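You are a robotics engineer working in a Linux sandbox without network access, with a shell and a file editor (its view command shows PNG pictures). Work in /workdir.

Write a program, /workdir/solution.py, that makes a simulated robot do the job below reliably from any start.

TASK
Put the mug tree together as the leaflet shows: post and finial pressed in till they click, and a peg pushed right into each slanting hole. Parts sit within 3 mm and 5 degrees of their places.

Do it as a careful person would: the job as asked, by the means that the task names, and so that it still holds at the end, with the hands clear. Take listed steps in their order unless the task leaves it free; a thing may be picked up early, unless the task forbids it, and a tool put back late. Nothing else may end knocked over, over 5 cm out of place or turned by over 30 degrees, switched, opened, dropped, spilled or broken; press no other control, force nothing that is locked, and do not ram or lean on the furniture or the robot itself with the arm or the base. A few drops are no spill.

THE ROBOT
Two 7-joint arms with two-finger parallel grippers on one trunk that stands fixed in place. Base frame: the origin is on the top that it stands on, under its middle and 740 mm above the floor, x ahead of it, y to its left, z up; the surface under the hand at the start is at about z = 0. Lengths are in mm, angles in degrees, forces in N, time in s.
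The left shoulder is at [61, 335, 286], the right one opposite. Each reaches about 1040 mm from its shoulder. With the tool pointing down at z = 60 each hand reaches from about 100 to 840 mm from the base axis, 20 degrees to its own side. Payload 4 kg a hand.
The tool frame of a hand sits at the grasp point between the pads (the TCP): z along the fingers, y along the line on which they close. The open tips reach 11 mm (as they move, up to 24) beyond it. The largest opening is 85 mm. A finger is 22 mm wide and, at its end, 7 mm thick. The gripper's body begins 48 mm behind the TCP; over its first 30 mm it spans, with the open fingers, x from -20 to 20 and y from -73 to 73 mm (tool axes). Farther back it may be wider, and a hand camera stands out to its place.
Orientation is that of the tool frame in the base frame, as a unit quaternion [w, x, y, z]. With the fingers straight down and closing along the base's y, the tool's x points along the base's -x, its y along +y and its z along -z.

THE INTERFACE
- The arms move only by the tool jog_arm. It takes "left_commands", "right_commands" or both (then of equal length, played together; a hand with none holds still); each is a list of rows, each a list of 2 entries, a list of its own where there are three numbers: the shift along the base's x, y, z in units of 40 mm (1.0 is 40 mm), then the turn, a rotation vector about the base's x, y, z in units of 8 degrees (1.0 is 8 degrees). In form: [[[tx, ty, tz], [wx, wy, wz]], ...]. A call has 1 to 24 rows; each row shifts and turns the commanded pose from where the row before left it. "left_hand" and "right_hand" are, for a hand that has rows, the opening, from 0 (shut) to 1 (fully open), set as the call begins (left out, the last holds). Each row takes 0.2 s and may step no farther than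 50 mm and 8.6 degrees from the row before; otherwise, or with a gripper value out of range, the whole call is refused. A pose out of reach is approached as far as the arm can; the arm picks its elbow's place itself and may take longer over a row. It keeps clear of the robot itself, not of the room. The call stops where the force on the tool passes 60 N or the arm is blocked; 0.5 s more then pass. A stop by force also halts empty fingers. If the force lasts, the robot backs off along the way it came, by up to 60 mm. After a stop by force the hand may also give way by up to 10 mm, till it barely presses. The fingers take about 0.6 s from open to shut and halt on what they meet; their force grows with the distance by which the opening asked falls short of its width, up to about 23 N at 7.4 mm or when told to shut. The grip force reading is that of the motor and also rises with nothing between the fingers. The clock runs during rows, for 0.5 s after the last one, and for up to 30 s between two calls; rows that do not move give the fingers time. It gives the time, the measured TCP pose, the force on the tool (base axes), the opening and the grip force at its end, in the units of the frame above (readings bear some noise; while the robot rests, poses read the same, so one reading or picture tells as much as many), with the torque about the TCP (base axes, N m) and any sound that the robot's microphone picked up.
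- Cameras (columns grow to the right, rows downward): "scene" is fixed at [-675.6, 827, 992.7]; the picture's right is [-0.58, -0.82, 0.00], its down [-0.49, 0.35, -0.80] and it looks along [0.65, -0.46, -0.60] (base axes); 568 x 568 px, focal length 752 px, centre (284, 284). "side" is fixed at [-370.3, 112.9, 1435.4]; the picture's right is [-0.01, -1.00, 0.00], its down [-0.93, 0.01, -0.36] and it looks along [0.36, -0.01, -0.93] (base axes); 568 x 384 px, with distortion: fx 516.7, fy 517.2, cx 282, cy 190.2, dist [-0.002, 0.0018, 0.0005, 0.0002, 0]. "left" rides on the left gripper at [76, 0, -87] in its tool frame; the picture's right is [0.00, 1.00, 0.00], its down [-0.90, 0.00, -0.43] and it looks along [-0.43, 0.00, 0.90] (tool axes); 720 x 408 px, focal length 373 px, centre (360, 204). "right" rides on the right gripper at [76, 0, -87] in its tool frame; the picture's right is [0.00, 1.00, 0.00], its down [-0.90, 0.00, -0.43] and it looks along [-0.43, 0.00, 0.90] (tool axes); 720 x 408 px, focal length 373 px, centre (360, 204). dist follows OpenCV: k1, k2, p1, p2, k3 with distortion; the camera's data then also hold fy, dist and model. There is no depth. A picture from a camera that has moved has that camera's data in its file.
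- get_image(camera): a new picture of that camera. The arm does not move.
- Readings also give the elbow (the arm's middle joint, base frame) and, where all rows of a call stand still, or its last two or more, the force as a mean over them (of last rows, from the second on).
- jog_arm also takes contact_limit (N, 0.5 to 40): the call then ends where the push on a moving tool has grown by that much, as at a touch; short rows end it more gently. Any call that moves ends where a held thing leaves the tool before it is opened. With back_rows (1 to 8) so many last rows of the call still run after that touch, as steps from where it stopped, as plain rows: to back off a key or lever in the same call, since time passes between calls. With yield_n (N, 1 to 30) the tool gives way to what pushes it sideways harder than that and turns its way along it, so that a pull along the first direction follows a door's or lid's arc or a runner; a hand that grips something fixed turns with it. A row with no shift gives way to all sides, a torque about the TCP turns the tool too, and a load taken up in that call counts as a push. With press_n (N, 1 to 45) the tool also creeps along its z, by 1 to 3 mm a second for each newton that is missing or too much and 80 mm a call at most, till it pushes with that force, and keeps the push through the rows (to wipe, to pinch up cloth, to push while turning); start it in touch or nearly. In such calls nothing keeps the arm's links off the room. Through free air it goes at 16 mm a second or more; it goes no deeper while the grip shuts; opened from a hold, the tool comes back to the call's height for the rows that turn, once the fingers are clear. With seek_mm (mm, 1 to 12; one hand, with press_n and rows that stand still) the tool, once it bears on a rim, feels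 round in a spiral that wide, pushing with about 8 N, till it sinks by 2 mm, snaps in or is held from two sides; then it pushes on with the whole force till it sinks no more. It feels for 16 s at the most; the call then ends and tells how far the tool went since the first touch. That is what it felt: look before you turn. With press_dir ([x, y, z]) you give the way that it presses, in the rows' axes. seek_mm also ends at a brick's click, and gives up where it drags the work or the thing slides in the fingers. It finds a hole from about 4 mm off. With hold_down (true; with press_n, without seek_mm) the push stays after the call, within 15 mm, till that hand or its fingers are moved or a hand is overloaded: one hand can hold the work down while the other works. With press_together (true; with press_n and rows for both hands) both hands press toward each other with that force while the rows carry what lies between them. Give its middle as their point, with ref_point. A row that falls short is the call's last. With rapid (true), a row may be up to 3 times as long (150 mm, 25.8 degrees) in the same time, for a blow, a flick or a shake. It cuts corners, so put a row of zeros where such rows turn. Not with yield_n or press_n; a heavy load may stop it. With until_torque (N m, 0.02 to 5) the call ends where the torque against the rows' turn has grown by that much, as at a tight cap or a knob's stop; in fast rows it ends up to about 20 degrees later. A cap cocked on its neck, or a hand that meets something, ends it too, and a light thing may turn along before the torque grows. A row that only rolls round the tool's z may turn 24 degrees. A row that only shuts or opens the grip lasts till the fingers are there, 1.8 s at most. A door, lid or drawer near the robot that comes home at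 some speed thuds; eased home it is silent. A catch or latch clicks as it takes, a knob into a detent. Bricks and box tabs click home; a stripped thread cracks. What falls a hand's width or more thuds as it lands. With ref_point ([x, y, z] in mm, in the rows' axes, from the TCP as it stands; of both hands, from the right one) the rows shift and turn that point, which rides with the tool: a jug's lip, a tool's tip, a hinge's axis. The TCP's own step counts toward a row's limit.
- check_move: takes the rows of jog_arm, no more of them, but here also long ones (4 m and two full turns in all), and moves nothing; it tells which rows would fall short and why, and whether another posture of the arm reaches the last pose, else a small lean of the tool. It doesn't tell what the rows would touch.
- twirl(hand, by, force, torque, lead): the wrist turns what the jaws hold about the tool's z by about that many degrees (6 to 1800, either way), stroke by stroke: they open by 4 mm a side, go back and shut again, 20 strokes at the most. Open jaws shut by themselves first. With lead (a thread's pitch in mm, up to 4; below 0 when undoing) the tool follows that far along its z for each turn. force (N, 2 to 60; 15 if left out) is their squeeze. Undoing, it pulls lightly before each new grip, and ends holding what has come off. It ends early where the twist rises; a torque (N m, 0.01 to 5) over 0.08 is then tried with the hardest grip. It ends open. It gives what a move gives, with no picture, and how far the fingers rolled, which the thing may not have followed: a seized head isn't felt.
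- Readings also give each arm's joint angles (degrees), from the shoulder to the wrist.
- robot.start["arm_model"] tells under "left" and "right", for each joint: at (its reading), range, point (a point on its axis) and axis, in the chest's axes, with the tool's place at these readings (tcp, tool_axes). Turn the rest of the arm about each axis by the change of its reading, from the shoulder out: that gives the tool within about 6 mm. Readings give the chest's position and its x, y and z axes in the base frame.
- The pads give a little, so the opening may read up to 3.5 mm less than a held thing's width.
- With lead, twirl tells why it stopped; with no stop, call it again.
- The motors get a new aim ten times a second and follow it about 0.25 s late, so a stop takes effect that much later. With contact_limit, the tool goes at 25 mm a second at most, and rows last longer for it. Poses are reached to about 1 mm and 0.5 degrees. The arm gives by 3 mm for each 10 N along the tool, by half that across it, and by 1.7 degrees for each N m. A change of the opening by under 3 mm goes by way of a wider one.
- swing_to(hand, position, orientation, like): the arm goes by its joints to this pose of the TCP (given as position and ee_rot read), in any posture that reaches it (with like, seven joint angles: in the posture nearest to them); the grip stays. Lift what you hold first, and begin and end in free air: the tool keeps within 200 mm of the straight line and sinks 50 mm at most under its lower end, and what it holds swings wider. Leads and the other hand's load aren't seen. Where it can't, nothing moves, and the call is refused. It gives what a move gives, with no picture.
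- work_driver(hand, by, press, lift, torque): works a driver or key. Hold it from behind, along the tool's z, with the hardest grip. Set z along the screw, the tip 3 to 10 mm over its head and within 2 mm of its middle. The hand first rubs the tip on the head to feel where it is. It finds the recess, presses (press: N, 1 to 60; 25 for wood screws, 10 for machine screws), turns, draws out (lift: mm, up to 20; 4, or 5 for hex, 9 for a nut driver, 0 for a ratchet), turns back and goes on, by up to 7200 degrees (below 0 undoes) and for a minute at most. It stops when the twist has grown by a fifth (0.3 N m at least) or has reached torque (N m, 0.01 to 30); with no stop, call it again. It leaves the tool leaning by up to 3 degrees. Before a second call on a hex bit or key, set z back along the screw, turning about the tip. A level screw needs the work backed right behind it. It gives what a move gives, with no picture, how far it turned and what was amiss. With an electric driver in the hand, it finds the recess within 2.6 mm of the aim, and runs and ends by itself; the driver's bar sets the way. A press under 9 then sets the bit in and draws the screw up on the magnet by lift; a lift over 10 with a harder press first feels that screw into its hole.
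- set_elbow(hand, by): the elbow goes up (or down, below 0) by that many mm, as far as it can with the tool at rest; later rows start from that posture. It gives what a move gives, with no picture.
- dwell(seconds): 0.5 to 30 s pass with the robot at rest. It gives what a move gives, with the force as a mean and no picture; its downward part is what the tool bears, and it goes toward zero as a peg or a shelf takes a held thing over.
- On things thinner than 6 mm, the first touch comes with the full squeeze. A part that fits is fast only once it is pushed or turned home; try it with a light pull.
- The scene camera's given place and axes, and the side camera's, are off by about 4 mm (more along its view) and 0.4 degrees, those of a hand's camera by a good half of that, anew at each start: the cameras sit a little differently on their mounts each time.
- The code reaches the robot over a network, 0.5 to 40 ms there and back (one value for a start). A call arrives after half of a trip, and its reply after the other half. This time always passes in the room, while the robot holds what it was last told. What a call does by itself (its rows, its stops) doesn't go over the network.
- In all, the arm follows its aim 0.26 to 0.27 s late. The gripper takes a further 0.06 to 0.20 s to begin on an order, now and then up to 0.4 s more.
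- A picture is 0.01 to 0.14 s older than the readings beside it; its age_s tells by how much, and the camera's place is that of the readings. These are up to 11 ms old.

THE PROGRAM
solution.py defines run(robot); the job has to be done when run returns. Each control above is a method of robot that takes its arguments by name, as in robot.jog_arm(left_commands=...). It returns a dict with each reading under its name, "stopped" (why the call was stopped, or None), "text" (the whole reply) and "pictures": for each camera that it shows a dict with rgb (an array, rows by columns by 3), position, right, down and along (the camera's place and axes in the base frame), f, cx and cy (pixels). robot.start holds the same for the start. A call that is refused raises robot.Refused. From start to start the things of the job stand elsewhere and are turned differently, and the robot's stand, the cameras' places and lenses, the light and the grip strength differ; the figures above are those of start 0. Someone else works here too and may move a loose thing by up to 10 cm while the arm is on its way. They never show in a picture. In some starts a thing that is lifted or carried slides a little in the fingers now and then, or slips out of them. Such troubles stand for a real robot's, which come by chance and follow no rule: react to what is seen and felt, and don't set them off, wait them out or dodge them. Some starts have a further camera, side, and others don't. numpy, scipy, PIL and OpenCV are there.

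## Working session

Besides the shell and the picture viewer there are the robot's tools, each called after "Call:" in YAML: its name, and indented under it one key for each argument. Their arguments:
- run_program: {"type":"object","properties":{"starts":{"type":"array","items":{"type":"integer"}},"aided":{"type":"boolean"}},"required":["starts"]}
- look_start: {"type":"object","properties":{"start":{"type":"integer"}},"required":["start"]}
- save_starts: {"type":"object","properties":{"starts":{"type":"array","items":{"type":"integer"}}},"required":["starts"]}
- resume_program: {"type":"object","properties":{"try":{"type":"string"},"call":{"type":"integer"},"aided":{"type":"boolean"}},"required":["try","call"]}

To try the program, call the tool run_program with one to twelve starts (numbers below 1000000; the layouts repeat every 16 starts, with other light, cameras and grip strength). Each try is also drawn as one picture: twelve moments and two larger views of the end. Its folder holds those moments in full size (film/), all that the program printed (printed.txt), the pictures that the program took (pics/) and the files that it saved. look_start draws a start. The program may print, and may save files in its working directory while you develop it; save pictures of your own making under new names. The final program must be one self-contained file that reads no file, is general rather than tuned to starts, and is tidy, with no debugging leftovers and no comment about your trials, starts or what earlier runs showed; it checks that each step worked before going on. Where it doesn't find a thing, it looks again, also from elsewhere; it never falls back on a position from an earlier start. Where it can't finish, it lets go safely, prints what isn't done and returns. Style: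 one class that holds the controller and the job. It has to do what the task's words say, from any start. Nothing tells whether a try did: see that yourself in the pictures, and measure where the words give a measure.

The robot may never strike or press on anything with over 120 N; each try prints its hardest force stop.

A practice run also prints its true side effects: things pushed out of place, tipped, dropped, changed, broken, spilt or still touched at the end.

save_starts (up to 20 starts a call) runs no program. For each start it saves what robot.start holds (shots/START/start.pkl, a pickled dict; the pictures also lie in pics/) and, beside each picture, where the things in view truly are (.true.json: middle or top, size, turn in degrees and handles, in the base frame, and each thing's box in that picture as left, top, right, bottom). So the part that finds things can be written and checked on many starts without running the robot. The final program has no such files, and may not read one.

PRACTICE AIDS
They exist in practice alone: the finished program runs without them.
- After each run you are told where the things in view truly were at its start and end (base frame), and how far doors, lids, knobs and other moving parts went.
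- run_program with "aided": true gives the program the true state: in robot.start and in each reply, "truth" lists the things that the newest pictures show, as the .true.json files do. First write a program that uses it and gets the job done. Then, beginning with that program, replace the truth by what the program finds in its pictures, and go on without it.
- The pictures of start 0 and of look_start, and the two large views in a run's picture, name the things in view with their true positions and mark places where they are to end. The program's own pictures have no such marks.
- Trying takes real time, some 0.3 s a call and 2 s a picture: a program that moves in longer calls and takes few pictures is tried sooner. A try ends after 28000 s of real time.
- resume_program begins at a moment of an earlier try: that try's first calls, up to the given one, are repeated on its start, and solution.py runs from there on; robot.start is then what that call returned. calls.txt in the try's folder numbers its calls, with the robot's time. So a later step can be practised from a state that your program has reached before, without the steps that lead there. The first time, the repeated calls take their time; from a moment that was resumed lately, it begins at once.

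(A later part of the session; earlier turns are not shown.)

```bash
cd /workdir; cat dev/head.py dev/shapes.py dev/core.py
```

```text
"""Puts the mug tree together: the post, three pairs of pegs and the finial, in the leaflet's order.

The hand cameras map the table and find each part by its outline. One hand takes a part and offers it to its hole
while the other hand's camera watches from the side; after each step the program looks at how the part sits.
Lengths are in mm and angles in degrees; poses are 4 x 4 matrices, and balls are rows of x, y, z and radius.
"""
import itertools
from collections import Counter
from contextlib import suppress
from functools import partial

import cv2
import numpy as np
from scipy import ndimage
from scipy.sparse.csgraph import shortest_path
from scipy.spatial.distance import cdist
from scipy.spatial.transform import Rotation

HANDS = ('left', 'right')
OUTWARD = dict(left=1, right=-1)
X, Y, Z = np.eye(3)
BACK, LIFT = 55.0, 70.0  # how far the fingers draw back from a grasp, and lift what they have taken
FAR, NEAR, ENTRY = 30.0, 5.0, 9.0  # a part's two halts before its hole, and a peg's halt inside it
CELL = 5.0  # the mesh of the table's map
CELLS = np.stack(np.meshgrid(np.arange(-100, 750, CELL), np.arange(-1150, 1150, CELL), 0, indexing='ij'), 3)[:, :, 0]
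CAMERA_AT = np.array([76.0, 0.0, -87.0])
CAMERA_AXES = Rotation.from_matrix([[0, -0.9028, -0.43], [1, 0, 0], [0, -0.43, 0.9028]]).as_matrix()


def unit(v):
    v = np.asarray(v, float)
    return v / np.maximum(np.linalg.norm(v, axis=-1, keepdims=True), 1e-12)


def turn(axis, degrees):
    return Rotation.from_rotvec(unit(axis) * np.radians(degrees)).as_matrix()


def bearing(azimuth, elevation=0.0):
    a, e = np.radians(azimuth), np.radians(elevation)
    return np.array([np.cos(a) * np.cos(e), np.sin(a) * np.cos(e), np.sin(e)])


def pose(at, z=Z, x=None):
    """A 4 x 4 pose at a point, with its z as given and its x as near to x as can be."""
    z = unit(z)
    x = np.asarray(x if x is not None else X if abs(z[0]) < 0.9 else Y, float)
    x = unit(x - z * (x @ z))
    return rigid(np.column_stack([x, np.cross(z, x), z]), at)


def rigid(rotation=np.eye(3), at=(0, 0, 0)):
    out = np.eye(4)
    out[:3, :3], out[:3, 3] = rotation, at
    return out


def shifted(frame, by):
    return rigid(at=by) @ frame


def carry(frames, points):
    """Points (or balls: x, y, z, radius) of a frame, in the frame that it is given in."""
    points = np.asarray(points, float)
    moved = points[..., :3] @ np.swapaxes(frames[..., :3, :3], -1, -2)
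    moved = moved + (frames[..., None, :3, 3] if frames.ndim > 2 else frames[:3, 3])
    if points.shape[-1] == 3:
        return moved
    return np.concatenate([moved, np.broadcast_to(points[..., 3:], moved.shape[:-1] + (1,))], -1)


def gap(a, b):
    """The shift (mm) and the rotation vector (degrees) that lead from pose a to pose b."""
    return b[:3, 3] - a[:3, 3], Rotation.from_matrix(b[:3, :3] @ a[:3, :3].T).as_rotvec(degrees=True)


def rod(a, b, radius):
    count = int(np.linalg.norm(np.subtract(b, a)) / (0.8 * radius)) + 2
    return np.column_stack([np.linspace(a, b, count), np.full(count, radius)])


def block(frame, low, high):
    """A box as the planes (outward normal, offset) that bound it."""
    normals = np.vstack([frame[:3, :3].T, -frame[:3, :3].T])
    return np.column_stack([normals, normals @ frame[:3, 3] + np.concatenate([high, np.negative(low)])])


def tip_reach(opening):
    return 24.0 - 13.0 * (opening / 85.0) ** 2


def hand_balls(opening):
    """Balls that cover the gripper, its cameras and the wrist, in the tool's frame."""
    half, tip = opening / 2, tip_reach(opening)
    finger = [(x, half + y, tip - back, r) for x in (-7, 0, 7)
              for y, back, r in ((3.5, 4, 4), (3.8, 12, 4.5), (4.5, 21, 5), (6, 31, 6.5))]
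    finger += [(0, half + 9, tip - 48, 16), (0, half / 2 + 31, tip / 2 - 56, 18),
               (0, 46 + half / 4, -80, 19), (0, 20, -70, 22), (-42, 10, -98, 25), (58, 22, -152, 27)]
    finger = np.array(finger, float)
    body = [(81, 0, -98, 24), (50, 0, -112, 14)] + [(0, 0, z, 43) for z in range(-120, -260, -33)]
    return np.vstack([finger, finger * (1, -1, 1, 1), body])


def nudge(by):
    """Small changes of pose, each a shift (mm) and a rotation vector (degrees)."""
    out = np.tile(np.eye(4), by.shape[:-1] + (1, 1))
    out[..., :3, :3], out[..., :3, 3] = Rotation.from_rotvec(by[..., 3:], degrees=True).as_matrix(), by[..., :3]
    return out


def spun(frame, angles):
    """A pose turned about its own z by each of the angles."""
    return frame @ nudge(np.outer(angles, np.eye(6)[5]))


def backed(tools):
    return tools @ rigid(at=-BACK * Z)


def grasp(height, lean):
    """The tool's pose in the frame of a part, which it takes from above at a height, leaning toward the part's x."""
    return rigid(turn(X, 180) @ turn(Y, -lean), height * Z)


def pinch(height, lean, width, depth):
    """Such a grasp with the ends of the fingers alone, which reach only by a depth past the part's axis."""
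    corner = np.array([-7 * np.sign(lean * (90 - abs(lean))), 0, tip_reach(width) - 4])
    return shifted(grasp(height, lean), np.sign(lean) * (4 - depth) * X) @ rigid(at=-corner)


def viewpoint(eye, target, up):
    """The tool pose whose camera sees the target from the eye, in the upper middle of its picture."""
    camera = pose(eye, target - eye, np.cross(target - eye, up)) @ rigid(turn(X, -8))
    return camera @ np.linalg.inv(rigid(CAMERA_AXES, CAMERA_AT))


def ramp(value, zero, one):
    return np.clip((value - zero) / (one - zero), 0, 1)


def girth(shape, heights):
    return np.interp(heights, *shape['profile'], left=-1, right=-1)


def turned(name, wood, profile):
    """A part off the lathe, from the (height, radius) corners of its profile; its z runs up from its lower end."""
    corners = np.array([(profile[0][0], 0), *profile, (profile[-1][0], 0)], float)
    rings = np.vstack([np.column_stack([np.linspace(a, b, count), np.tile(unit(b - a), (count, 1))])
                       for a, b in zip(corners, corners[1:]) for count in [int(np.linalg.norm(b - a) / 1.5) + 2]])
    height, radius, rise, spread = rings.T[..., None, None]
    spokes = np.array([bearing(angle) for angle in range(0, 361, 6)])
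    length = corners[-1, 0]
    shape = dict(name=name, wood=wood, profile=corners[1:-1].T, length=length, rims=np.zeros((0, 9)),
                 skin=np.concatenate([radius * spokes + height * Z, rise * spokes - spread * Z], 2))
    heights = np.arange(4, length - 3, max(6, length / 25))
    radii = np.minimum(girth(shape, heights), np.minimum(heights, length - heights) + 3).clip(0, 22)
    disc = [(*(ring * spoke + 11 * Z), 12) for ring in (35, 55) for spoke in spokes[1::2] if ring < corners[1, 1]]
    return dict(shape, balls=np.vstack([np.column_stack([heights[:, None] * Z, radii]), *disc]))


def graspable(shape, height, width, leans, places, best_lean):
    """The shape with the ways to take it (grasp, width, cost): at a height as it stands, at some places as it lies."""
    lying = [(pinch(at, lean, across, depth), across,
              k / 2 + abs(abs(lean) - best_lean) / 50 + (lean < 0) / 2 + 18 / depth - 2)
             for k, (at, across) in enumerate(places) for depth in (min(0.425 * across, 13), min(0.275 * across, 8.5))
             for lean in [*range(35, 120, 10), *range(-65, -150, -10)]]
    return dict(shape, standing=[(grasp(height, lean), width, 0.1 * k) for k, lean in enumerate(leans)],
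                lying=sorted(lying, key=lambda way: way[2]))


def drilled(shape, holes, radius):
    """The shape with the rims of holes (poses at their mouths): points, tangents and the surface's normals."""
    rims = [shape['rims']]
    for hole in holes:
        points = carry(hole, [radius * bearing(angle) for angle in range(0, 360, 10)])
        normals = np.tile(Z, (len(points), 1))
        if hole[2, 2] < 0.99:
            for _ in range(4):
                points += hole[:3, 2] * (BARREL - np.hypot(*points[:, :2].T))[:, None]
            normals = unit(points * (1, 1, 0))
        rims.append(np.hstack([points, unit(np.roll(points, 1, 0) - np.roll(points, -1, 0)), normals]))
    return dict(shape, rims=np.vstack(rims))


def outline(shape, eye):
    """The points of a shape's outline as seen from the eye, the ways that lead off the wood, and which are rims."""
    skin = shape['skin']
    facing = (skin[..., 3:] * (eye - skin[..., :3])).sum(2)
    found = []
    for a, b in ((np.s_[1:], np.s_[:-1]), (np.s_[:, 1:], np.s_[:, :-1])):
        cut = facing[a] * facing[b] < 0
        share = facing[a][cut] / (facing[a][cut] - facing[b][cut])
        found.append(skin[a][cut] + share[:, None] * (skin[b][cut] - skin[a][cut]))
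    edge, rims = np.vstack(found), shape['rims']
    rims = rims[(unit(eye - rims[:, :3]) * rims[:, 6:]).sum(1) > 0.3]
    rims = np.hstack([rims[:, :3], np.cross(rims[:, 3:6], unit(eye - rims[:, :3]))])
    steps = np.geomspace(1.5, 260, 70)
    kept = []
    for points, ahead in ((edge, np.append(steps, -steps)), (rims, steps)):
        ray = points[:, None, :3] + unit(eye - points[:, None, :3]) * ahead[:, None]
        kept.append(points[~(np.hypot(ray[..., 0], ray[..., 1]) < girth(shape, ray[..., 2]) - 0.2).any(1)])
    return np.vstack(kept), np.repeat([False, True], [len(points) for points in kept])


def body(shape, frame, pivot, doubt):
    """A shape at a pose that may be off by a doubt: shifts (mm) along and turns (degrees) about the pivot's axes."""
    return dict(shape=shape, frame=frame, pivot=pivot, doubt=np.array(doubt, float))


def displaced(part, by):
    pivot = part['pivot'] @ nudge(by)
    return dict(part, pivot=pivot, frame=pivot @ np.linalg.inv(part['pivot']) @ part['frame'])


# The kit, as heights above the table in the finished tree or above a part's lower end.
LEAFLET_HEIGHT, LEAFLET_LEAN, VERGE_HEIGHT = 270.0, 27.0, 230.0
BARREL, SLANT, TOP = 19.0, 35.0, 246.0
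# A peg hangs loosely in its hole, by the least angle on an edge between two facets of its tenon and by the most on a
# facet. While the tree is touched, the pegs in it creep from edge to facet. A peg's x points to one of its facets.
FACET, EDGE_SAG, MOST_LEAN = 30.0, 3.4, 4.45
FOOT_PROFILE = [(0, 62), (3, 66), (11.7, 66), (15.1, 63.5), (16.8, 59.5), (22, 22)]
STEM_PROFILE = [(22.01, 21), (27, 22), (33, 18), (44, 13.7), (56, 13.7), (71, 17), (75, 19), (109.5, 19), (116, 14.4),
                (120, 14.4), (126, 19), (163.5, 19), (170, 14.4), (174, 14.4), (181, 19), (217, 19), (223.6, 14.6),
                (TOP, 13.5)]
FOOT = turned('foot', 'cherry', FOOT_PROFILE)
TRUNK = turned('tree', 'cherry', FOOT_PROFILE + STEM_PROFILE)
POST = turned('post', 'cherry', [(0, 8.5), (1, 9.7), (16, 9.7)] + [(z - 6, radius) for z, radius in STEM_PROFILE])
PEG = turned('peg', 'maple', [(0, 3.8), (1, 4.75), (22, 4.75), (29, 6.5), (70, 6.5), (75, 5.5), (80, 8), (85, 8),
                              (89, 3.5)])
FINIAL = turned('finial', 'maple', [(0, 3.9), (1, 4.85), (10, 4.85), (10.01, 12.5), (13, 12.5), (17, 8.7), (24, 14),
                                    (36, 14), (47, 1.5)])
POST = graspable(POST, 198, 38, (15, 0, 30, 45), [(138, 38), (86, 38)], 70)
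PEG = graspable(PEG, 76, 16, (30, 45, 15), [(82, 16), (62, 13), (35, 13), (12, 9.5)], 45)
FINIAL = graspable(FINIAL, 44, 28, (30, 15, 45, 0), [(30, 28)], 50)

# The leaflet's steps in their order: the part, its hole's mouth in the tree, and the hole's depth and radius.
STEPS = {'post': dict(shape=POST, hole=rigid(at=22 * Z), depth=16.0, radius=10.0)}
STEPS.update({
    f'{level} peg {1 + side}': dict(
        shape=PEG, hole=pose(BARREL * bearing(angle) + (97.4 + 54 * k) * Z, bearing(angle, SLANT), Z),
        depth=17.4, radius=4.9)
    for k, level in enumerate(('lower', 'middle', 'upper')) for side, angle in enumerate((60 * k, 60 * k + 180))})
STEPS['finial'] = dict(shape=FINIAL, hole=rigid(at=TOP * Z), depth=10.0, radius=4.9)
PEG_STEPS = [step for step in STEPS if STEPS[step]['shape'] is PEG]


class MugTree:
    """Drives both arms and does the job. A step that cannot be done raises a RuntimeError, and is tried afresh."""

    def __init__(self, robot):
        self.robot, self.now = robot, robot.start
        self.random = np.random.default_rng(1)
        self.arms = {hand: self.read_arm(hand) for hand in HANDS}
        self.aim = {hand: self.tool(hand) for hand in HANDS}
        self.trail = {hand: self.joints(hand) for hand in HANDS}
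        self.mount = {hand: np.eye(4) for hand in HANDS}
        self.balls = {'mast': np.vstack([rod((0, 0, 110), (-260, 0, 1000), 28), [(0, 0, z, 57) for z in (8, 26, 44)]])}
        self.solids = {'table': np.array([[0, 0, 1.0, 0]]), 'plate': block(np.eye(4), (-115, -27, 88), (77, 27, 111)),
                       'behind the mast': block(pose(110 * Z, (-260, 0, 890)), (-2000, -20, -500), (0, 20, 2000))}
        self.heard, self.table_tint, self.relief, self.leaflets = '', {}, None, None
        self.bare, self.paper, self.boards = np.zeros((3, *CELLS.shape[:2]), bool)
        self.tree, self.done, self.loose, self.held, self.missed = None, set(), {}, {}, []
        self.bounds, self.board_turn = np.zeros(3), 0.0
        self.mount_doubt = np.diag(np.tile([1.5, 1.5, 3.5, 0.2, 0.2, 0.2], 2) ** 2)

    # ---------------------------------------------------------------- kinematics

    def read_arm(self, hand):
        """The arm's model, restated for all joints at zero."""
        model = self.robot.start['arm_model'][hand]
        chest = rigid(np.transpose(self.now['chest axes']), self.now['chest position'])
        tool = rigid(Rotation.from_matrix(np.transpose(model['tool_axes'])).as_matrix(), model['tcp'])
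        arm = dict(points=carry(chest, model['point']), axes=unit(model['axis']) @ chest[:3, :3].T, tool=chest @ tool)
        tool, points, axes = self.forward(arm, -np.array([model['at']]))
        return dict(points=points[0], axes=axes[0], tool=tool[0], limits=np.array(model['range']))

    @staticmethod
    def forward(arm, joints):
        """Tool poses, joint points and joint axes for rows of joint angles."""
        link, points, axes = np.tile(np.eye(4), (len(joints), 1, 1)), [], []
        for point, axis, angle in zip(arm['points'], arm['axes'], np.radians(joints).T):
            points.append(link[:, :3, :3] @ point + link[:, :3, 3])
            axes.append(link[:, :3, :3] @ axis)
            link[:, :3, :3] = link[:, :3, :3] @ Rotation.from_rotvec(angle[:, None] * axis).as_matrix()
            link[:, :3, 3] = points[-1] - link[:, :3, :3] @ point
        return link @ arm['tool'], np.stack(points, 1), np.stack(axes, 1)

    def converge(self, hand, joints, goals, steps=5):
        """The nearest joint angles that reach the goals, and which of them do."""
        joints = np.array(joints, float)
        for _ in range(steps):
            tool, points, axes = self.forward(self.arms[hand], joints)
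            twist = Rotation.from_matrix(goals[..., :3, :3] @ tool[:, :3, :3].transpose(0, 2, 1)).as_rotvec()
            error = np.hstack([(goals[..., :3, 3] - tool[:, :3, 3]) / 300, twist])
< truncated lines 295-331 >
...], -way * m[:, 2, 0])])

        bend = signs[3] * np.arccos((first * second).sum(1))
        joints = np.degrees(np.vstack([np.column_stack([euler(shoulder, a), bend, euler(wrist, b)])
                                       for a in (1, -1) for b in (1, -1)])) * signs
        keep = self.slack(hand, joints) > -3
        index, joints = np.tile(index, 4)[keep], joints[keep]
        if len(index):
            joints, keep = self.converge(hand, joints, goals[index], 4)
            keep &= self.slack(hand, joints) > 0
            index, joints = index[keep], joints[keep]
        return index, joints

    # ---------------------------------------------------------------- clearance

    def tool(self, hand):
        w, x, y, z = self.now[hand + '_ee_rot']
        return rigid(Rotation.from_quat([x, y, z, w]).as_matrix(), self.now[hand + '_position'])

    def joints(self, hand):
        return np.array(self.now[hand + '_joint angles'], float)

    def opening(self, hand):
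        return self.now[hand + '_opening']

    def link_balls(self, hand, joints):
        """Tool poses, and balls that cover the arm from above its shoulder to its wrist."""
        tool, points, _ = self.forward(self.arms[hand], joints)
        radii = [56, 52, 50, 50, 50, 52, 56, 66, 52, 46, 46, 46, 48, 58]
        centres = np.concatenate([np.linspace(points[:, 1], points[:, 3], 9, axis=1)[:, 1:],
                                  np.linspace(points[:, 3], points[:, 5], 7, axis=1)[:, 1:]], 1)
        return tool, np.concatenate([centres, np.tile(radii, (len(joints), 1))[..., None]], 2)

    def stand_balls(self, hand):
        x, y, top = self.arms[hand]['points'][0, :2].tolist() + [self.arms[hand]['points'][1, 2]]
        return np.vstack([rod((x, y, 0), (x, y, 170), 50), [(x - 20, y, 40, 48), (x, y, 220, 58), (x, y, top, 70)]])

    def elbow_room(self, hand):
        """Balls over an arm's shoulder that the other arm has to leave free if this one is to move about."""
        shoulder = self.arms[hand]['points'][1]
        return rod(shoulder, shoulder + 350 * Z, 90)

    def riders(self, hand):
        """Balls that cover the hand and what it carries, in the tool's frame."""
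        part = self.held.get(hand)
        load = [carry(np.linalg.inv(part['grasp']), part['shape']['balls'])] if part else []
        return np.vstack([hand_balls(self.opening(hand)), *load])

    def arm_balls(self, hand, empty=False):
        links = self.link_balls(hand, self.joints(hand)[None])[1][0]
        own = hand_balls(self.opening(hand)) if empty else self.riders(hand)
        return np.vstack([links, carry(self.tool(hand), own)])

    @staticmethod
    def other(hand):
        return HANDS[hand == 'left']

    def room(self, balls, fixed, skip=()):
        """The least distance of each row of balls from the fixed balls and the known things."""
        fixed = np.vstack([fixed] + [b for name, b in self.balls.items() if name not in skip])
        flat = balls.reshape(-1, 4)
        near = np.concatenate([(cdist(part[:, :3], fixed[:, :3]) - fixed[:, 3]).min(1)
                               for part in np.array_split(flat, len(flat) // 4000 + 1)])
        for name, planes in self.solids.items():
            if name not in skip:
                near = np.minimum(near, (flat[:, :3] @ planes[:, :3].T - planes[:, 3]).max(1))
        if self.relief is not None:
            above = np.maximum(flat[:, 2] - LEAFLET_HEIGHT - 2 * CELL, 0)
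            cells = (flat[:, :3] - above[:, None] * Z - CELLS[0, 0]) / CELL
            beside = ndimage.map_coordinates(self.relief, cells.T, order=1, mode='nearest')
            near = np.minimum(near, np.hypot(beside, above))
        return (near - flat[:, 3]).reshape(balls.shape[:-1]).min(-1)

    def hand_room(self, hand, tools, own, skip=(), partner=None):
        """Room round balls that ride on the tool; partner stands for the other arm, if not as it is now."""
        partner = self.arm_balls(self.other(hand)) if partner is None else partner
        return self.room(carry(tools, own), np.vstack([partner] + [self.stand_balls(h) for h in HANDS]), skip)

    def link_room(self, hand, joints, own, partner=None):
        """Room round the arm's links, and between the upper arm and what rides on the tool."""
        other = self.other(hand)
        partner = self.arm_balls(other) if partner is None else partner
        tool, links = self.link_balls(hand, joints)
        rider = carry(tool, own[own[:, 3] > 8])
        apart = np.linalg.norm(rider[:, :, None, :3] - links[:, None, :6, :3], axis=3)
        apart = (apart - rider[:, :, None, 3] - links[:, None, :6, 3]).min((1, 2))
        return np.minimum(apart, self.room(links, np.vstack([partner, self.stand_balls(other)])))

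    def best_postures(self, hand, tracks, own, partner=None):
        """For tracks (rows of tool poses that follow each other by jogs): the best first posture and its cost."""
        costs, best = np.full(len(tracks), np.inf), np.zeros((len(tracks), 7))
        index, first = self.postures(hand, tracks[:, 0])
        joints, cost = first, np.zeros(len(index))
        for k in range(tracks.shape[1]):
            if not len(index):
                return best, costs
            joints, reached = self.converge(hand, joints, tracks[index, k], 5 if k else 1)
            slack, room = self.slack(hand, joints), self.link_room(hand, joints, own, partner)
            cost = np.maximum(cost, 4 / (np.maximum(slack, 0) + 3) + 15 / np.clip(room, 1, 80))
            keep = reached & (slack > 0) & (room > 12)
            index, first, joints, cost = index[keep], first[keep], joints[keep], cost[keep]
        if len(index):
            elbow = self.forward(self.arms[hand], first)[1][:, 3, 2]
            cost += (710 - elbow) / 500 + np.abs(first - self.joints(hand)).sum(1) / 700
            order = np.argsort(-cost)
            costs[index[order]], best[index[order]] = cost[order], first[order]
        return best, costs

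    # ---------------------------------------------------------------- motion

    def call(self, control, **arguments):
        """Use one of the robot's controls, and keep track of its aims, its sounds and what it holds."""
        self.now = getattr(self.robot, control)(**arguments)
        self.heard += ''.join(line for line in self.now['text'].splitlines() if line.startswith('heard'))
        if self.now['stopped']:
            self.aim = {hand: self.tool(hand) for hand in HANDS}
        for hand in [hand for hand in self.held if self.opening(hand) < 5]:
            raise RuntimeError(f"the {self.held.pop(hand)['shape']['name']} has slipped out of the fingers")
        return self.now['stopped']

    def route(self, hand, goal, effort):
        """Postures that lead to the goal by straight lines in joint space, well clear of everything."""
        own, partner = self.riders(hand), self.arm_balls(self.other(hand))
        count, spread, margin, tries = ((0, 0, 25, 20), (120, 20, 22, 80), (400, 35, 14, 250))[effort]

        def measure(joints):
            tools, links = self.link_balls(hand, joints)
            balls = np.concatenate([carry(tools, own), links[:, 3:]], 1)
            room = np.minimum(self.hand_room(hand, tools, own, (), partner), self.link_room(hand, joints, own, partner))
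            return room, (balls[..., 2] - balls[..., 3]).min(1)

        def free(joints):
            room, height = measure(joints)
            away = cdist(joints, ends, 'chebyshev')
            need = np.minimum(margin, (end_room - 2 + 0.3 * away).min(1))
            floor = np.minimum(280 if self.relief is None else 185, (end_height - 15 + 0.7 * away).min(1))
            return (room > need) & (height > floor)

        ends = np.array([self.joints(hand), goal])
        end_room, end_height = measure(ends)
        exits = [shifted(tool, far * unit(way)) for tool in self.forward(self.arms[hand], ends)[0] for far in (90, 220)
                 for way in (Z, -tool[:3, 2], Z - tool[:3, 2], Z + Y * OUTWARD[hand], Y * OUTWARD[hand])]
        exits = self.converge(hand, np.repeat(ends, 10, 0), np.array(exits))[0]
        first, last = (self.random.choice(np.vstack([end, more]), count) for end, more in zip(ends, np.split(exits, 2)))
        between = first + self.random.uniform(-0.3, 1.3, (count, 1)).clip(0, 1) * (last - first)
        between += self.random.normal(0, spread, (count, 7)) * self.random.uniform(0.1, 1, (count, 1))
        nodes = np.vstack([exits, self.trail[hand], between])
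        nodes = nodes[self.slack(hand, nodes) > -2]
        nodes = np.vstack([ends, nodes[free(nodes)]])
        weights = nodes * (1, 1.5, 1, 1.5, 0.7, 1, 0.4)
        graph, clear = cdist(weights, weights) ** 1.2 + 120, set()
        blocked = np.zeros(len(nodes))
        for _ in range(tries):
            costs = graph * (1 + 0.05 * (blocked + blocked[:, None]))
            length, before = shortest_path(costs, 'D', indices=1, return_predecessors=True)
            if np.isinf(length[0]):
                break
            path = [0]
            while path[-1] != 1:
                path.append(before[path[-1]])
            for a, b in zip(path, path[1:]):
                if (a, b) not in clear:
                    line = np.linspace(nodes[a], nodes[b], int(np.abs(nodes[a] - nodes[b]).max() / 2) + 3)
                    if not (free(line[1::4]).all() and free(line).all()):
                        graph[a, b] = graph[b, a] = np.inf
                        blocked[[a, b]] += 1
                        break
                    clear.add((a, b))
            else:
                return nodes[path]
        return None

    def swing(self, hand, path):
        """Swing along a path of postures, in shorter swings where the arm refuses; tells whether it kept to it."""
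        here, ahead, self.trail[hand] = path[0], list(path[1:]), path
        while ahead:
            span = np.abs(ahead[0] - here).max()
            if span < 100:
                (tool,), (points,), _ = self.forward(self.arms[hand], ahead[0][None])
                x, y, z, w = Rotation.from_matrix(tool[:3, :3]).as_quat().tolist()
                try:
                    if self.call('swing_to', hand=hand, position=tool[:3, 3].tolist(), orientation=[w, x, y, z],
                                 like=ahead[0].tolist()):
                        raise RuntimeError(self.now['stopped'])
                    self.aim[hand], here = tool, ahead.pop(0)
                    if np.linalg.norm(points[3] - self.now[hand + '_elbow']) > 30:
                        return False
                    continue
                except self.robot.Refused:
                    if span < 20:
                        return False
            ahead.insert(0, here + (ahead[0] - here) / max(2, span // 100 + 1))
        return True

    def lead(self, hand, *goals, step=30.0, **options):
        """Lead the tool straight through some poses, in rows of about a step (mm); tells why it stopped, if it did."""
        rows = []
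        for goal in goals:
            shift, spin = gap(self.aim[hand], goal)
            count = int(max(np.linalg.norm(shift) / step, np.linalg.norm(spin) / min(8, max(step / 3, 1)))) + 1
            rows += [[(shift / count / 40).tolist(), (spin / count / 8).tolist()]] * count
            self.aim[hand] = goal
        for first in range(0, len(rows), 24):
            if self.call('jog_arm', **{hand + '_commands': rows[first:first + 24]}, **options):
                break
        return self.now['stopped']

    def shift(self, hand, by, **options):
        return self.lead(hand, shifted(self.aim[hand], by), **options)

    def jog(self, hand, *goals, **options):
        """Lead the tool through poses that it has to reach; a touch just before the last one is let pass."""
        stopped = self.lead(hand, *goals, **options)
        shift, spin = gap(self.tool(hand), goals[-1])
        if np.linalg.norm(shift) > 5 or np.linalg.norm(spin) > 3:
            self.aim[hand] = self.tool(hand)
            raise RuntimeError(stopped or f'the {hand} hand falls short')

    def grip(self, hand, opening):
        self.lead(hand, self.aim[hand], **{hand + '_hand': min(1.0, opening / 85)})
        return self.opening(hand)

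    def release(self, hand, opening):
        """Open the fingers and draw them back."""
        self.held.pop(hand, None)
        self.grip(hand, opening)
        self.lead(hand, backed(self.aim[hand]), step=12)

    def rate(self, hand, tracks, own, margin, skip=(), partner=None, give=0.0):
        """The best first posture for each track, and a cost that is steep below a margin and infinite past its give."""
        joints, costs, room = np.zeros((len(tracks), 7)), np.full(len(tracks), np.inf), np.full(len(tracks), np.inf)
        for k in np.argsort(tracks[..., 2, 3].mean(0)):
            if np.any(clear := room > margin - give):
                room[clear] = np.minimum(room[clear], self.hand_room(hand, tracks[clear, k], own, skip, partner))
        if np.any(clear := room > margin - give):
            joints[clear], costs[clear] = self.best_postures(hand, tracks[clear], own, partner)
        return joints, costs + 5 / np.clip(room - margin + 2, 2, 40) + 2 * np.maximum(margin - room, 0)

    def swing_to_best(self, hand, joints, costs, purpose):
        """Swing to the cheapest of some postures, favouring those that there is an easy way to; gives its number."""
        order = [k for k in np.argsort(costs) if np.isfinite(costs[k])]
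        for _, effort, k in sorted((costs[k] + 0.6 * effort, effort, k) for effort, count in enumerate((24, 8, 3))
                                   for k in order[:count]):
            if (path := self.route(hand, joints[k], effort)) is not None and self.swing(hand, path):
                return k
        raise RuntimeError(f'the {hand} arm finds no way to {purpose}')

    def go_to_any(self, hand, tools, penalties, purpose):
        joints, costs = self.rate(hand, np.array(tools)[:, None], self.riders(hand), 20)
        self.swing_to_best(hand, joints, costs + penalties, purpose)

    def park(self, hand):
        """Bring a hand up and out to its own side of the work."""
        middle, side = 0 if self.tree is None else self.tree[1, 3], OUTWARD[hand]
        spots = list(itertools.product((240, 320), (220, 290, 380, 480), (430, 500), range(0, 360, 45)))
        tools = [pose((x, middle + side * out, z), -Z, bearing(angle)) for x, out, z, angle in spots]
        if np.abs(np.array(tools) - self.tool(hand)).max((1, 2)).min() < 2 and self.tool(hand)[2, 2] < -0.99:
            return
        self.go_to_any(hand, tools, [(480 - out) / 200 for _, out, _, _ in spots], 'stand aside')

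    def park_both(self):
        """Park the higher hand first, unless the other arm is in its way."""
        higher = max(HANDS, key=lambda hand: self.tool(hand)[2, 3])
        with suppress(RuntimeError):
            self.park(higher)
        self.park(self.other(higher))
        self.park(higher)
```

```bash
cd /workdir; cat dev/see.py dev/find.py
```

```text
    # ---------------------------------------------------------------- pictures

    def look(self, hand):
        self.call('dwell', seconds=0.5)
        return self.view(hand, self.robot.get_image(camera=hand)['pictures'][hand])

    def view(self, hand, picture):
        """A hand camera's picture, sorted into kinds of stuff, with how far it sees before it meets the robot."""
        axes = Rotation.from_matrix(np.column_stack([picture['right'], picture['down'], picture['along']]))
        view = dict(hand=hand, given=rigid(axes.as_matrix(), picture['position']), focal=picture['f'],
                    centre=np.array([picture['cx'], picture['cy']]) - 0.5, rgb=picture['rgb'].astype(np.float32))
        smooth = cv2.GaussianBlur(view['rgb'], (0, 0), 0.7) + 2
        tint = np.log(smooth[..., ::2] / smooth[..., 1:2])
        if hand not in self.table_tint:
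            cells = self.sample(np.dstack([tint, smooth[..., 1]]), self.project(view, CELLS[20:100, 130:330]))
            cells = cells[cells[..., 2] > 50][:, :2]
            blue = cells[:, 1] - cells[:, 0]
            self.table_tint[hand] = np.median(cells[blue > np.percentile(blue, 90) - 0.12], axis=0)
        red, blue = np.moveaxis(tint - self.table_tint[hand], 2, 0)
        warm, yellow = red - 0.18, -0.17 - blue
        depth, hue = np.hypot(warm, yellow), np.degrees(np.arctan2(warm, yellow))
        lit = ramp(smooth.max(2), 25, 45)
        view['light'] = smooth.sum(2)
        view['table'] = ramp(np.hypot(red, blue), 0.14, 0.09) * lit
        view['paper'] = ramp(depth, 0.14, 0.09) * ramp(smooth[..., 1], 70, 100)
        view['cherry'] = ramp(depth, 0.25, 0.38) * ramp(abs(hue - 47), 12, 8) * lit
        view['oak'] = ramp(depth, 0.30, 0.38) * ramp(abs(hue - 31), 9, 5) * lit
        view['maple'] = ramp(abs(depth - 0.26), 0.16, 0.10) * ramp(abs(hue - 19), 15, 9) * lit
        fingers = hand_balls(self.opening(hand))
        robot = np.vstack([carry(self.tool(hand), fingers[fingers[:, 2] > -65]), self.arm_balls(hand)[:8],
                           self.arm_balls(self.other(hand), empty=True), *map(self.stand_balls, HANDS),
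                           self.balls['mast'], rod((-90, 0, 100), (58, 0, 100), 32)])
        return self.veiled(dict(view, sight=np.full(lit.shape, 5000, np.float32)), robot)

    def veiled(self, view, balls):
        """The view with its sight cut short where these balls are in the way."""
        balls, size = carry(np.linalg.inv(self.camera(view)), balls), view['sight'].shape[::-1]
        pixels = np.stack(np.meshgrid(*(np.arange(1.5, side, 4) for side in size)), 2)
        balls = balls[balls[:, 2] > -balls[:, 3]].astype(np.float32)
        along = unit(np.insert(pixels - view['centre'], 2, view['focal'], 2)).astype(np.float32) @ balls[:, :3].T
        chord = balls[:, 3] ** 2 - (balls[:, :3] ** 2).sum(1) + along ** 2
        sight = np.where((along > 0) & (chord > 0), along - np.sqrt(abs(chord)), 5000).min(2, initial=5000)
        return dict(view, sight=np.minimum(view['sight'], cv2.resize(sight, size, interpolation=cv2.INTER_NEAREST)))

    def camera(self, view):
        return view['given'] @ self.mount[view['hand']]

    def project(self, view, points):
        local = carry(np.linalg.inv(self.camera(view)), points)
        pixels = view['centre'] + view['focal'] * local[..., :2] / np.maximum(local[..., 2:], 20)
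        return np.where(local[..., 2:] > 20, pixels, -99)

    @staticmethod
    def sample(image, pixels):
        flat = np.asarray(pixels, np.float32).reshape(-1, 2)
        values = cv2.remap(image, np.resize(flat, (len(flat) // 1000 + 1, 1000, 2)), None, cv2.INTER_LINEAR)
        return values.reshape((-1,) + image.shape[2:])[:len(flat)].reshape(pixels.shape[:-1] + image.shape[2:])

    def look_up(self, view, kind, points):
        """How much of a kind of stuff shows at points, and whether the view could show these points at all."""
        pixels = self.project(view, points)
        seen = self.sample(view['sight'], pixels) > np.linalg.norm(points - self.camera(view)[:3, 3], axis=-1)
        return self.sample(view[kind], pixels) * seen, seen

    def edges(self, view, shape, frame, reach):
        """Points of the outline that the view should show, their normals and the pixels at which they were found."""
        edge, is_rim = outline(shape, carry(np.linalg.inv(frame), self.camera(view)[:3, 3]))
        points = carry(frame, edge[:, :3])
        pixels = self.project(view, points)
        normals = unit(edge[:, 3:] @ frame[:3, :3].T @ self.camera(view)[:3, :2])
        keep = np.unique(np.round(pixels / 3) @ (1, 5000), return_index=True)[1]
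        keep = keep[self.look_up(view, 'light', points[keep])[1]]
        keep = keep[np.all(abs(pixels[keep] - view['centre']) < view['centre'] - 4, axis=1)]
        distance = np.linalg.norm(points.mean(0) - self.camera(view)[:3, 3])
        points, pixels, normals, is_rim = points[keep], pixels[keep], normals[keep], is_rim[keep]
        reach = np.clip(reach * view['focal'] / distance, 2, 25)
        offsets = np.arange(-reach - 2, reach + 2.1, 0.5)
        lines, across = pixels[:, None] + offsets[:, None] * normals[:, None], normals[:, None, ::-1] * (1, -1)
        colour = np.mean([self.sample(view['rgb'], lines + side * across) for side in (-0.8, 0, 0.8)], 0)
        wood, light = self.sample(view[shape['wood']], lines), colour.sum(2) + 10
        step = np.linalg.norm(colour[:, 2:] - colour[:, :-2], axis=2)
        darker = ramp(light[:, 8:] / light[:, :-8], 0.75, 0.55)
        other = np.where(is_rim[:, None], darker, np.maximum(darker, 1 - wood[:, 8:]))
        peak = (step[:, 3:-3] >= step[:, 2:-4]) & (step[:, 3:-3] >= step[:, 4:-2])
        score = np.minimum(step[:, 3:-3], 40) * peak * wood[:, :-8] * other * (1 - 0.3 * abs(offsets[4:-4]) / reach)
        best, rows = score.argmax(1), np.arange(len(points))
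        before, at, after = (step[rows, best + k] for k in (2, 3, 4))
        offset = offsets[best + 4] + 0.25 * (after - before) / np.maximum(2 * at - before - after, 1e-3)
        found = score[rows, best] > 4
        return dict(points=points[found], normals=normals[found], at=(pixels + offset[:, None] * normals)[found],
                    rim=is_rim[found], expected=len(points), reach=reach)

    def misses(self, view, part, reach):
        """How far a body's outline is off in a view, and how that changes with the camera's mount and its own pose."""
        mark = self.edges(view, part['shape'], part['frame'], reach)
        between = np.linalg.inv(self.camera(view)) @ part['pivot']
        points, normals = carry(np.linalg.inv(part['pivot']), mark['points']), mark['normals']
        local = carry(between, points)
        plane = local[:, :2] / local[:, 2:]
        pull = np.column_stack([normals, -(plane * normals).sum(1)]) * view['focal'] / local[:, 2:]
        own_pull = pull @ between[:3, :3]
        return dict(mark, miss=((view['centre'] + view['focal'] * plane - mark['at']) * normals).sum(1),
                    by_mount=-np.hstack([pull, np.radians(np.cross(local, pull))]),
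                    by_body=np.column_stack([own_pull, np.radians(np.cross(points, own_pull)), np.ones(len(pull))]))

    def fit(self, views, bodies, reaches=(8, 5, 3, 1.5, 0.8), learn=False):
        """Fit the bodies' outlines to the views, along with the cameras' mounts, looking so many mm for each edge.

        Gives their poses and the share of each outline that was found."""
        size, mounts, fitted = 12 + 7 * len(bodies), dict(self.mount), bodies
        prior = np.diag(np.concatenate([np.zeros(12)] + [np.append(part['doubt'], 0.4) ** -2.0 for part in bodies]))
        prior[:12, :12] = np.linalg.inv(self.mount_doubt)
        state = np.zeros(size)
        for reach in reaches:
            rows, expected = [], np.zeros(len(bodies))
            marks = []  # DEV
            for k, view in [(k, view) for k, part in enumerate(bodies) for view in part.get('views', views)]:
                mark, first = self.misses(view, fitted[k], reach), 6 * HANDS.index(view['hand'])
                jac = np.zeros((len(mark['miss']), size))
                jac[:, first:first + 6], jac[:, 12 + 7 * k:19 + 7 * k] = mark['by_mount'], mark['by_body']
                rows.append((jac, mark['miss'] + state[18 + 7 * k], np.where(mark['rim'], 2, 100 / max(len(jac), 25)),
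                             np.full(len(jac), 0.3 * mark['reach'] + 0.3), np.full(len(jac), k)))
                expected[k] += mark['expected']
                marks.append((view, mark))  # DEV
            jac, miss, trust, scale, owner = map(np.concatenate, zip(*rows))
            change = np.zeros(size)
            for _ in range(4):
                weighted = jac.T * trust / (1 + ((miss + jac @ change) / scale) ** 2) ** 2
                normal = prior + weighted @ jac
                change = -np.linalg.solve(normal, prior @ state + weighted @ miss)
            state += change
            self.mount = {hand: mounts[hand] @ nudge(state[6 * k:6 * k + 6]) for k, hand in enumerate(HANDS)}
            fitted = [displaced(part, state[12 + 7 * k:18 + 7 * k]) for k, part in enumerate(bodies)]
        shares = np.bincount(owner, abs(miss + jac @ change) < 1.2, len(bodies)) / np.maximum(expected, 30)
        self.dbg = dict(marks=marks, miss=miss + jac @ change, state=state, expected=expected, mount=self.mount, sd=np.sqrt(np.diag(np.linalg.inv(normal))))  # DEV
        if learn and shares.min() > 0.5:
            self.mount_doubt = np.linalg.inv(normal)[:12, :12] + np.diag(np.tile([0.25] * 3 + [0.05] * 3, 2) ** 2)
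        else:
            self.mount = mounts
        return [part['frame'] for part in fitted], shares

    # ---------------------------------------------------------------- finding things

    def match(self, views, shape, frames):
        """For each of many poses: how much more of the shape's wood shows inside its outline than around it."""
        heights = np.linspace(0.04, 0.96, 12) * shape['length']
        radii, axes = girth(shape, heights)[:, None], frames[:, None, :3, 2]
        spine = frames[:, None, :3, 3] + heights[:, None] * axes
        ends = frames[:, None, :3, 3] + np.repeat([-5, shape['length'] + 5], 3)[:, None] * axes
        sums = np.zeros((2, 2, len(frames)))
        for view in views:
            side = unit(np.cross(axes, spine - self.camera(view)[:3, 3]))
            inside = np.hstack([spine + way * radii * side for way in (-0.65, 0.65)])
            around = np.hstack([spine + way * (1.15 * radii + 3) * side for way in (-1, 1)] + [ends])
            sums += [np.sum(self.look_up(view, shape['wood'], points), 2) for points in (inside, around)]
        return sums[0, 0] / np.maximum(sums[0, 1], 10) - sums[1, 0] / np.maximum(sums[1, 1], 1)

    def search(self, views, part, widen=1.0, tries=150):
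        """The body at the pose that matches best within its doubt, and how well that matches."""
        best = np.zeros(6)
        for scale in np.array([1, 0.5, 0.25]) * widen:
            changes = np.vstack([best, best + self.random.normal(0, scale, (tries, 6)) * part['doubt']])
            scores = self.match(views, part['shape'], displaced(part, changes)['frame'])
            scores -= 0.02 * np.linalg.norm(changes / part['doubt'], axis=1)
            best = changes[scores.argmax()]
        return displaced(part, best), scores.max()

    def agreement(self, views, kind, height, least=2):
        """For each cell of the map, the share of the views that show this stuff at that height over it."""
        total, count = np.sum([self.look_up(view, kind, CELLS + height * Z) for view in views], 0)
        return total / np.maximum(count, least)

    def find_foot(self, views, ground):
        radius = np.hypot(*np.mgrid[-16:17, -16:17]) * CELL
        disc, ring = radius < 60, abs(radius - 75) < 5
        cherry = self.agreement(views, 'cherry', 12, len(views) / 3)
        score = cv2.filter2D(cherry, -1, disc / disc.sum() - 0.5 * ring / ring.sum()) * ground
        return CELLS.reshape(-1, 3)[score.argmax()] if score.max() > 0.4 else None

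    def chart(self, views):
        """Map the walls and the leaflets; gives the heights of all else on the table, and where that may be."""
        def shown(kind, height):
            return np.any([self.look_up(view, kind, CELLS + height * Z)[0] > 0.7 for view in views], 0)

        def patches(mask, least):
            labels = ndimage.label(ndimage.binary_opening(mask))[0]
            return (np.bincount(labels.ravel())[labels] * CELL ** 2 > least) & (labels > 0)

        self.bare |= patches(shown('table', 0), 20000)
        self.paper |= shown('paper', 0)
        self.boards = self.agreement(views, 'oak', 18) > 0.65
        xs, ys = (np.percentile(values, (0.1, 99.9)) for values in CELLS[self.bare, :2].T)
        self.fence(xs[1], *ys)
        x, y = CELLS[..., 0], CELLS[..., 1]
        table = (x > xs[0] + 10) & (y > ys[0] + 10) & (y < ys[1] - 10)
        leaflets = patches(self.paper & ~self.bare & table & (x > xs[0] + 200) & (x < xs[1] - 20), 8000)
        edge = np.where(leaflets, x, x.max()).min(0)
        plain = (edge == x.max()) | (self.bare & (x == edge - CELL)).any(0)
        edge = ndimage.grey_opening(np.minimum(edge, np.interp(y[0], y[0, plain], edge[plain])), 31)
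        behind = np.maximum(x - edge + 1.5 * CELL, 0)
        self.leaflets = np.minimum(behind / np.tan(np.radians(LEAFLET_LEAN)), LEAFLET_HEIGHT)
        heights = np.full(x.shape, 80.0)
        for height in (60, 40, 20, 0):
            heights[shown('table', height) | shown('paper', height) | (shown('oak', height) & (height > 0))] = height
        ground = table & (behind == 0)
        return ndimage.grey_opening(heights * ground, 2), ground

    def fence(self, front, right, left):
        """Widen the space that is known to be free of walls."""
        self.bounds = np.maximum(self.bounds, (front, -right, left))
        for name, outward, bound in zip(('front', 'right', 'left'), (X, -Y, Y), self.bounds):
            self.solids[name] = -np.append(outward, bound)[None]

    def fence_verges(self):
        """Keep high over the table on both sides of the kit, where other work has rods too thin to be mapped."""
        ys = np.concatenate([self.tree[1, 3] + (-200, 200), *(self.balls[name][:, 1] for name in self.loose)])
        for name, side in OUTWARD.items():
            self.solids[name + ' verge'] = np.array([[0, -side, 0, -max(side * ys) - 180], [0, 0, 1, VERGE_HEIGHT]])

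    def set_relief(self, heights):
        """Tabulate the distance from the leaflets and from the low things that are not known by their shapes."""
        balls = np.vstack([*self.balls.values(), (20, 0, 0, 55)])
        for x, y, _, radius in balls[balls[:, 2] < 80]:
            heights = np.where(np.hypot(CELLS[..., 0] - x, CELLS[..., 1] - y) < radius + 7, 20 * self.boards, heights)
        levels = np.arange(0, LEAFLET_HEIGHT + 3 * CELL, CELL)
        free = levels + CELL / 2 > np.maximum(heights, self.leaflets)[..., None]
        self.relief = (ndimage.distance_transform_edt(free, CELL) - 0.6 * CELL).astype(np.float32)

    def candidates(self, views, shape, ground):
        """Likely poses of parts of a shape that stand or lie on this ground, each with how well it fits."""
        length, thick, inner = shape['length'], shape['profile'][1].max(), ndimage.binary_erosion(ground, iterations=2)
        for height, standing in ((min(0.8 * length, 85), True), (thick, False), (thick + 15, False)):
            wooden = self.agreement(views, shape['wood'], height) > 0.6
            labels, count = ndimage.label(wooden & ground, np.ones((3, 3)))
            for patch in (labels == label + 1 for label in range(count)):
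                points, centre = CELLS[patch], CELLS[patch].mean(0)
                if standing:
                    guesses = [body(shape, rigid(at=centre + rise * Z), rigid(at=centre), (4, 4, 0.7, 0.7, 0.7, 0.1))
                               for rise in ((0.5, 8) if shape is FINIAL else (0.5,))]
                elif len(points) * CELL ** 2 > 0.4 * length * thick and inner[patch].mean() > 0.3:
                    along = np.linalg.svd(points - centre, full_matrices=False)[2][0]
                    pivots = [pose(centre + height * Z, way, Z) for way in (along, -along)]
                    guesses = [body(shape, pivot @ rigid(at=-length / 2 * Z), pivot, (3, 4, length / 12, 6, 4, 0.1))
                               for pivot in pivots]
                else:
                    continue
                for guess, score in (self.search(views, guess, tries=60) for guess in guesses):
                    if score > 0.25:
                        (frame,), (share,) = self.fit(views, [guess], (6, 4, 2))
                        yield share + score / 2 + 0.1 * standing, frame

    def find_parts(self, views, ground):
        """Find the loose parts that are still wanted."""
        ground = ground & (np.linalg.norm(CELLS - self.tree[:3, 3] * (1, 1, 0), axis=2) > 69)
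        wanted = [STEPS[step]['shape']['name'] for step in STEPS if step not in self.done]
        for part in [*self.held.values(), *self.loose.values()]:
            if part['shape']['name'] in wanted:
                wanted.remove(part['shape']['name'])
        found = [(score, shape, frame) for shape in (POST, PEG, FINIAL) if shape['name'] in wanted
                 for score, frame in self.candidates(views, shape, ground)]
        for score, shape, frame in sorted(found, key=lambda entry: -entry[0]):
            balls = carry(frame, shape['balls'])
            known = np.vstack([self.balls[name] for name in ['tree', *self.loose]])
            apart = cdist(balls[:, :3], known[:, :3]) - known[:, 3]
            if score > 0.65 and shape['name'] in wanted and apart.min() > -2 and balls[:, 2].min() > 0:
                wanted.remove(shape['name'])
                self.note(f"{shape['name']} {len(self.loose)}", shape, frame)
        self.square_pegs()
        return not wanted

    def square_pegs(self):
        """Pegs that stand in their board are taken to have an edge along its rows."""
        pegs = [part for part in self.loose.values() if part['shape'] is PEG and part['frame'][2, 2] > 0.95]
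        steps = [complex(*(a['frame'] - b['frame'])[:2, 3]) for a, b in itertools.combinations(pegs, 2)]
        along_rows = [step ** 4 for step in steps if abs(np.log(abs(step) / 76)) > 0.2 and abs(step) < 114]
        if along_rows:
            self.board_turn = np.degrees(np.angle(sum(along_rows))) / 4
        for peg in pegs:
            peg['frame'] = pose(peg['frame'][:3, 3], peg['frame'][:3, 2], bearing(self.board_turn + FACET / 2))

    def forget(self, name):
        self.loose.pop(name, None)
        self.balls.pop(name, None)

    def centre(self, name):
        return carry(self.loose[name]['frame'], self.loose[name]['shape']['length'] / 2 * Z)

    def note(self, name, shape, frame):
        self.loose[name], self.balls[name] = dict(shape=shape, frame=frame), carry(frame, shape['balls'])

    # ---------------------------------------------------------------- the tree

    def hole(self, step, tree=None):
        return (self.tree if tree is None else tree) @ STEPS[step]['hole']

    def seat(self, step, tree=None):
        return self.hole(step, tree) @ rigid(at=-STEPS[step]['depth'] * Z)

    def rest(self, step, share=1.0):
        """The pose in which a step's part comes to rest, or on a share of the way down to it."""
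        sag = share * EDGE_SAG * (step in PEG_STEPS)
        return self.seat(step) @ rigid(at=6 * Z) @ rigid(turn(Y, -sag)) @ rigid(at=-6 * Z)

    def filled(self):
        """The steps whose holes have a part in them, whether it sits well or not."""
        return self.done | (self.loose.keys() & STEPS.keys())

    def trunk(self):
        return TRUNK if 'post' in self.done else FOOT

    def set_tree(self, frame):
        self.tree = frame
        parts = [carry(self.rest(step), STEPS[step]['shape']['balls']) for step in self.done - {'post'}]
        self.balls['tree'] = np.vstack([carry(frame, self.trunk()['balls']), *parts])

    def tree_body(self, tilt=0.1):
        """The tree as it stands, with its open holes."""
        shape = self.trunk()
        for step in set(STEPS if 'post' in self.done else ['post']) - self.filled():
            if not any(self.inside(hand, step) for hand in self.held):
                shape = drilled(shape, [STEPS[step]['hole']], STEPS[step]['radius'])
        upright = pose(self.tree[:3, 3] * (1, 1, 0), Z, self.tree[:3, 0])
        return body(shape, upright, upright, (4, 4, 0.2, tilt, tilt, 3))

    def find_turn(self, views, span):
        """The tree's pose at the turn within a span that shows the most holes or pegs where they belong."""
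        angles = np.arange(-span, span + 1, 1.5)
        trees, scores = spun(self.tree, angles), -abs(angles) / 1000
        for view, step in itertools.product(views, PEG_STEPS):
            holes = self.hole(step, trees)
            mouths, outward = holes[:, :3, 3], unit(holes[:, :3, 2] * (1, 1, 0))
            facing = ramp((unit(self.camera(view)[:3, 3] - mouths) * outward).sum(1), 0.15, 0.4)
            inside = self.look_up(view, 'light', carry(holes, [(0, 0, 0), (0, 3, 0), (0, -3, 0)]))[0]
            around = np.minimum(*(self.look_up(view, 'light', mouths + rise * Z)[0] for rise in (-10, 10)))
            scores += facing * ramp(inside / (around[:, None] + 1), 0.8, 0.4).mean(1) * (inside.min(1) > 0)
            if step in self.filled():
                shanks = carry(holes, [(-0.09 * z, 0, z) for z in (15, 30, 45, 60)])
                scores += self.look_up(view, 'maple', shanks)[0].mean(1) / 2
        if scores.max() < 0.4:
            raise RuntimeError('the holes of the post are not to be seen')
        return trees[ndimage.uniform_filter1d(scores, 3).argmax()]

    def locate_tree(self, views, span=0, learn=False):
        """Fit the tree near where it is thought to be, first looking for its turn within a span of degrees."""
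        if span and 'post' in self.done:
            (self.tree,), _ = self.fit(views, [dict(self.tree_body(), shape=TRUNK)], (12, 6, 3))
            self.tree = self.find_turn(views, span)
        (frame,), (share,) = self.fit(views, [self.tree_body()], learn=learn)
        if share < 0.35:
            raise RuntimeError('the tree is not where it was')
        self.set_tree(frame)

    def past_tree(self, views):
        """The views without what the foot and the post hide."""
        return [self.veiled(view, carry(self.tree, self.trunk()['balls'])) for view in views]

    def in_hole(self, views, step):
        """The pose of the part that is in a step's hole, if one is."""
        seat, lean = self.rest(step), 3 if step in PEG_STEPS else 0.7
        views = self.past_tree(views)
        guess, score = self.search(views, body(STEPS[step]['shape'], seat, seat, (0.5, 0.5, 4, lean, lean, 0.1)))
        (frame,), (share,) = self.fit(views, [guess], (4, 2, 1, 0.7))
        return pose(frame[:3, 3], frame[:3, 2], seat[:3, 0]) if score > 0.25 and share > 0.35 else None

    def short_of(self, step, frame):
        """How far a part is from the bottom of a step's hole."""
        return (frame - self.seat(step))[:3, 3] @ self.seat(step)[:3, 2]

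    def aside(self, step, frame):
        """By how many degrees a peg points to the side of its hole's axis."""
        return np.degrees(frame[:3, 2] @ self.hole(step)[:3, 1])

    def judge(self, step, frame, doubt=0.0):
        """Count a step as done if its part, seen at this pose, sits well; else note the part for touching up."""
        good, on_facet = step in self.done, False
        self.done.discard(step)
        self.forget(step)
        if frame is not None:
            short = self.short_of(step, frame)
            if step in PEG_STEPS:
                sag, aside = SLANT - np.degrees(np.arcsin(frame[2, 2])), self.aside(step, frame)
                good = max(sag + 0.35, np.hypot(sag, min(abs(aside), 0.75 * sag))) < MOST_LEAN + doubt
                on_facet = sag * ramp(short, 11, 1) > EDGE_SAG + 0.5
            if good and short < 1.8:
                self.done.add(step)
            else:
                self.note(step, STEPS[step]['shape'], frame @ rigid(turn(Z, 0 if on_facet else FACET / 2)))
        self.set_tree(self.tree)
```

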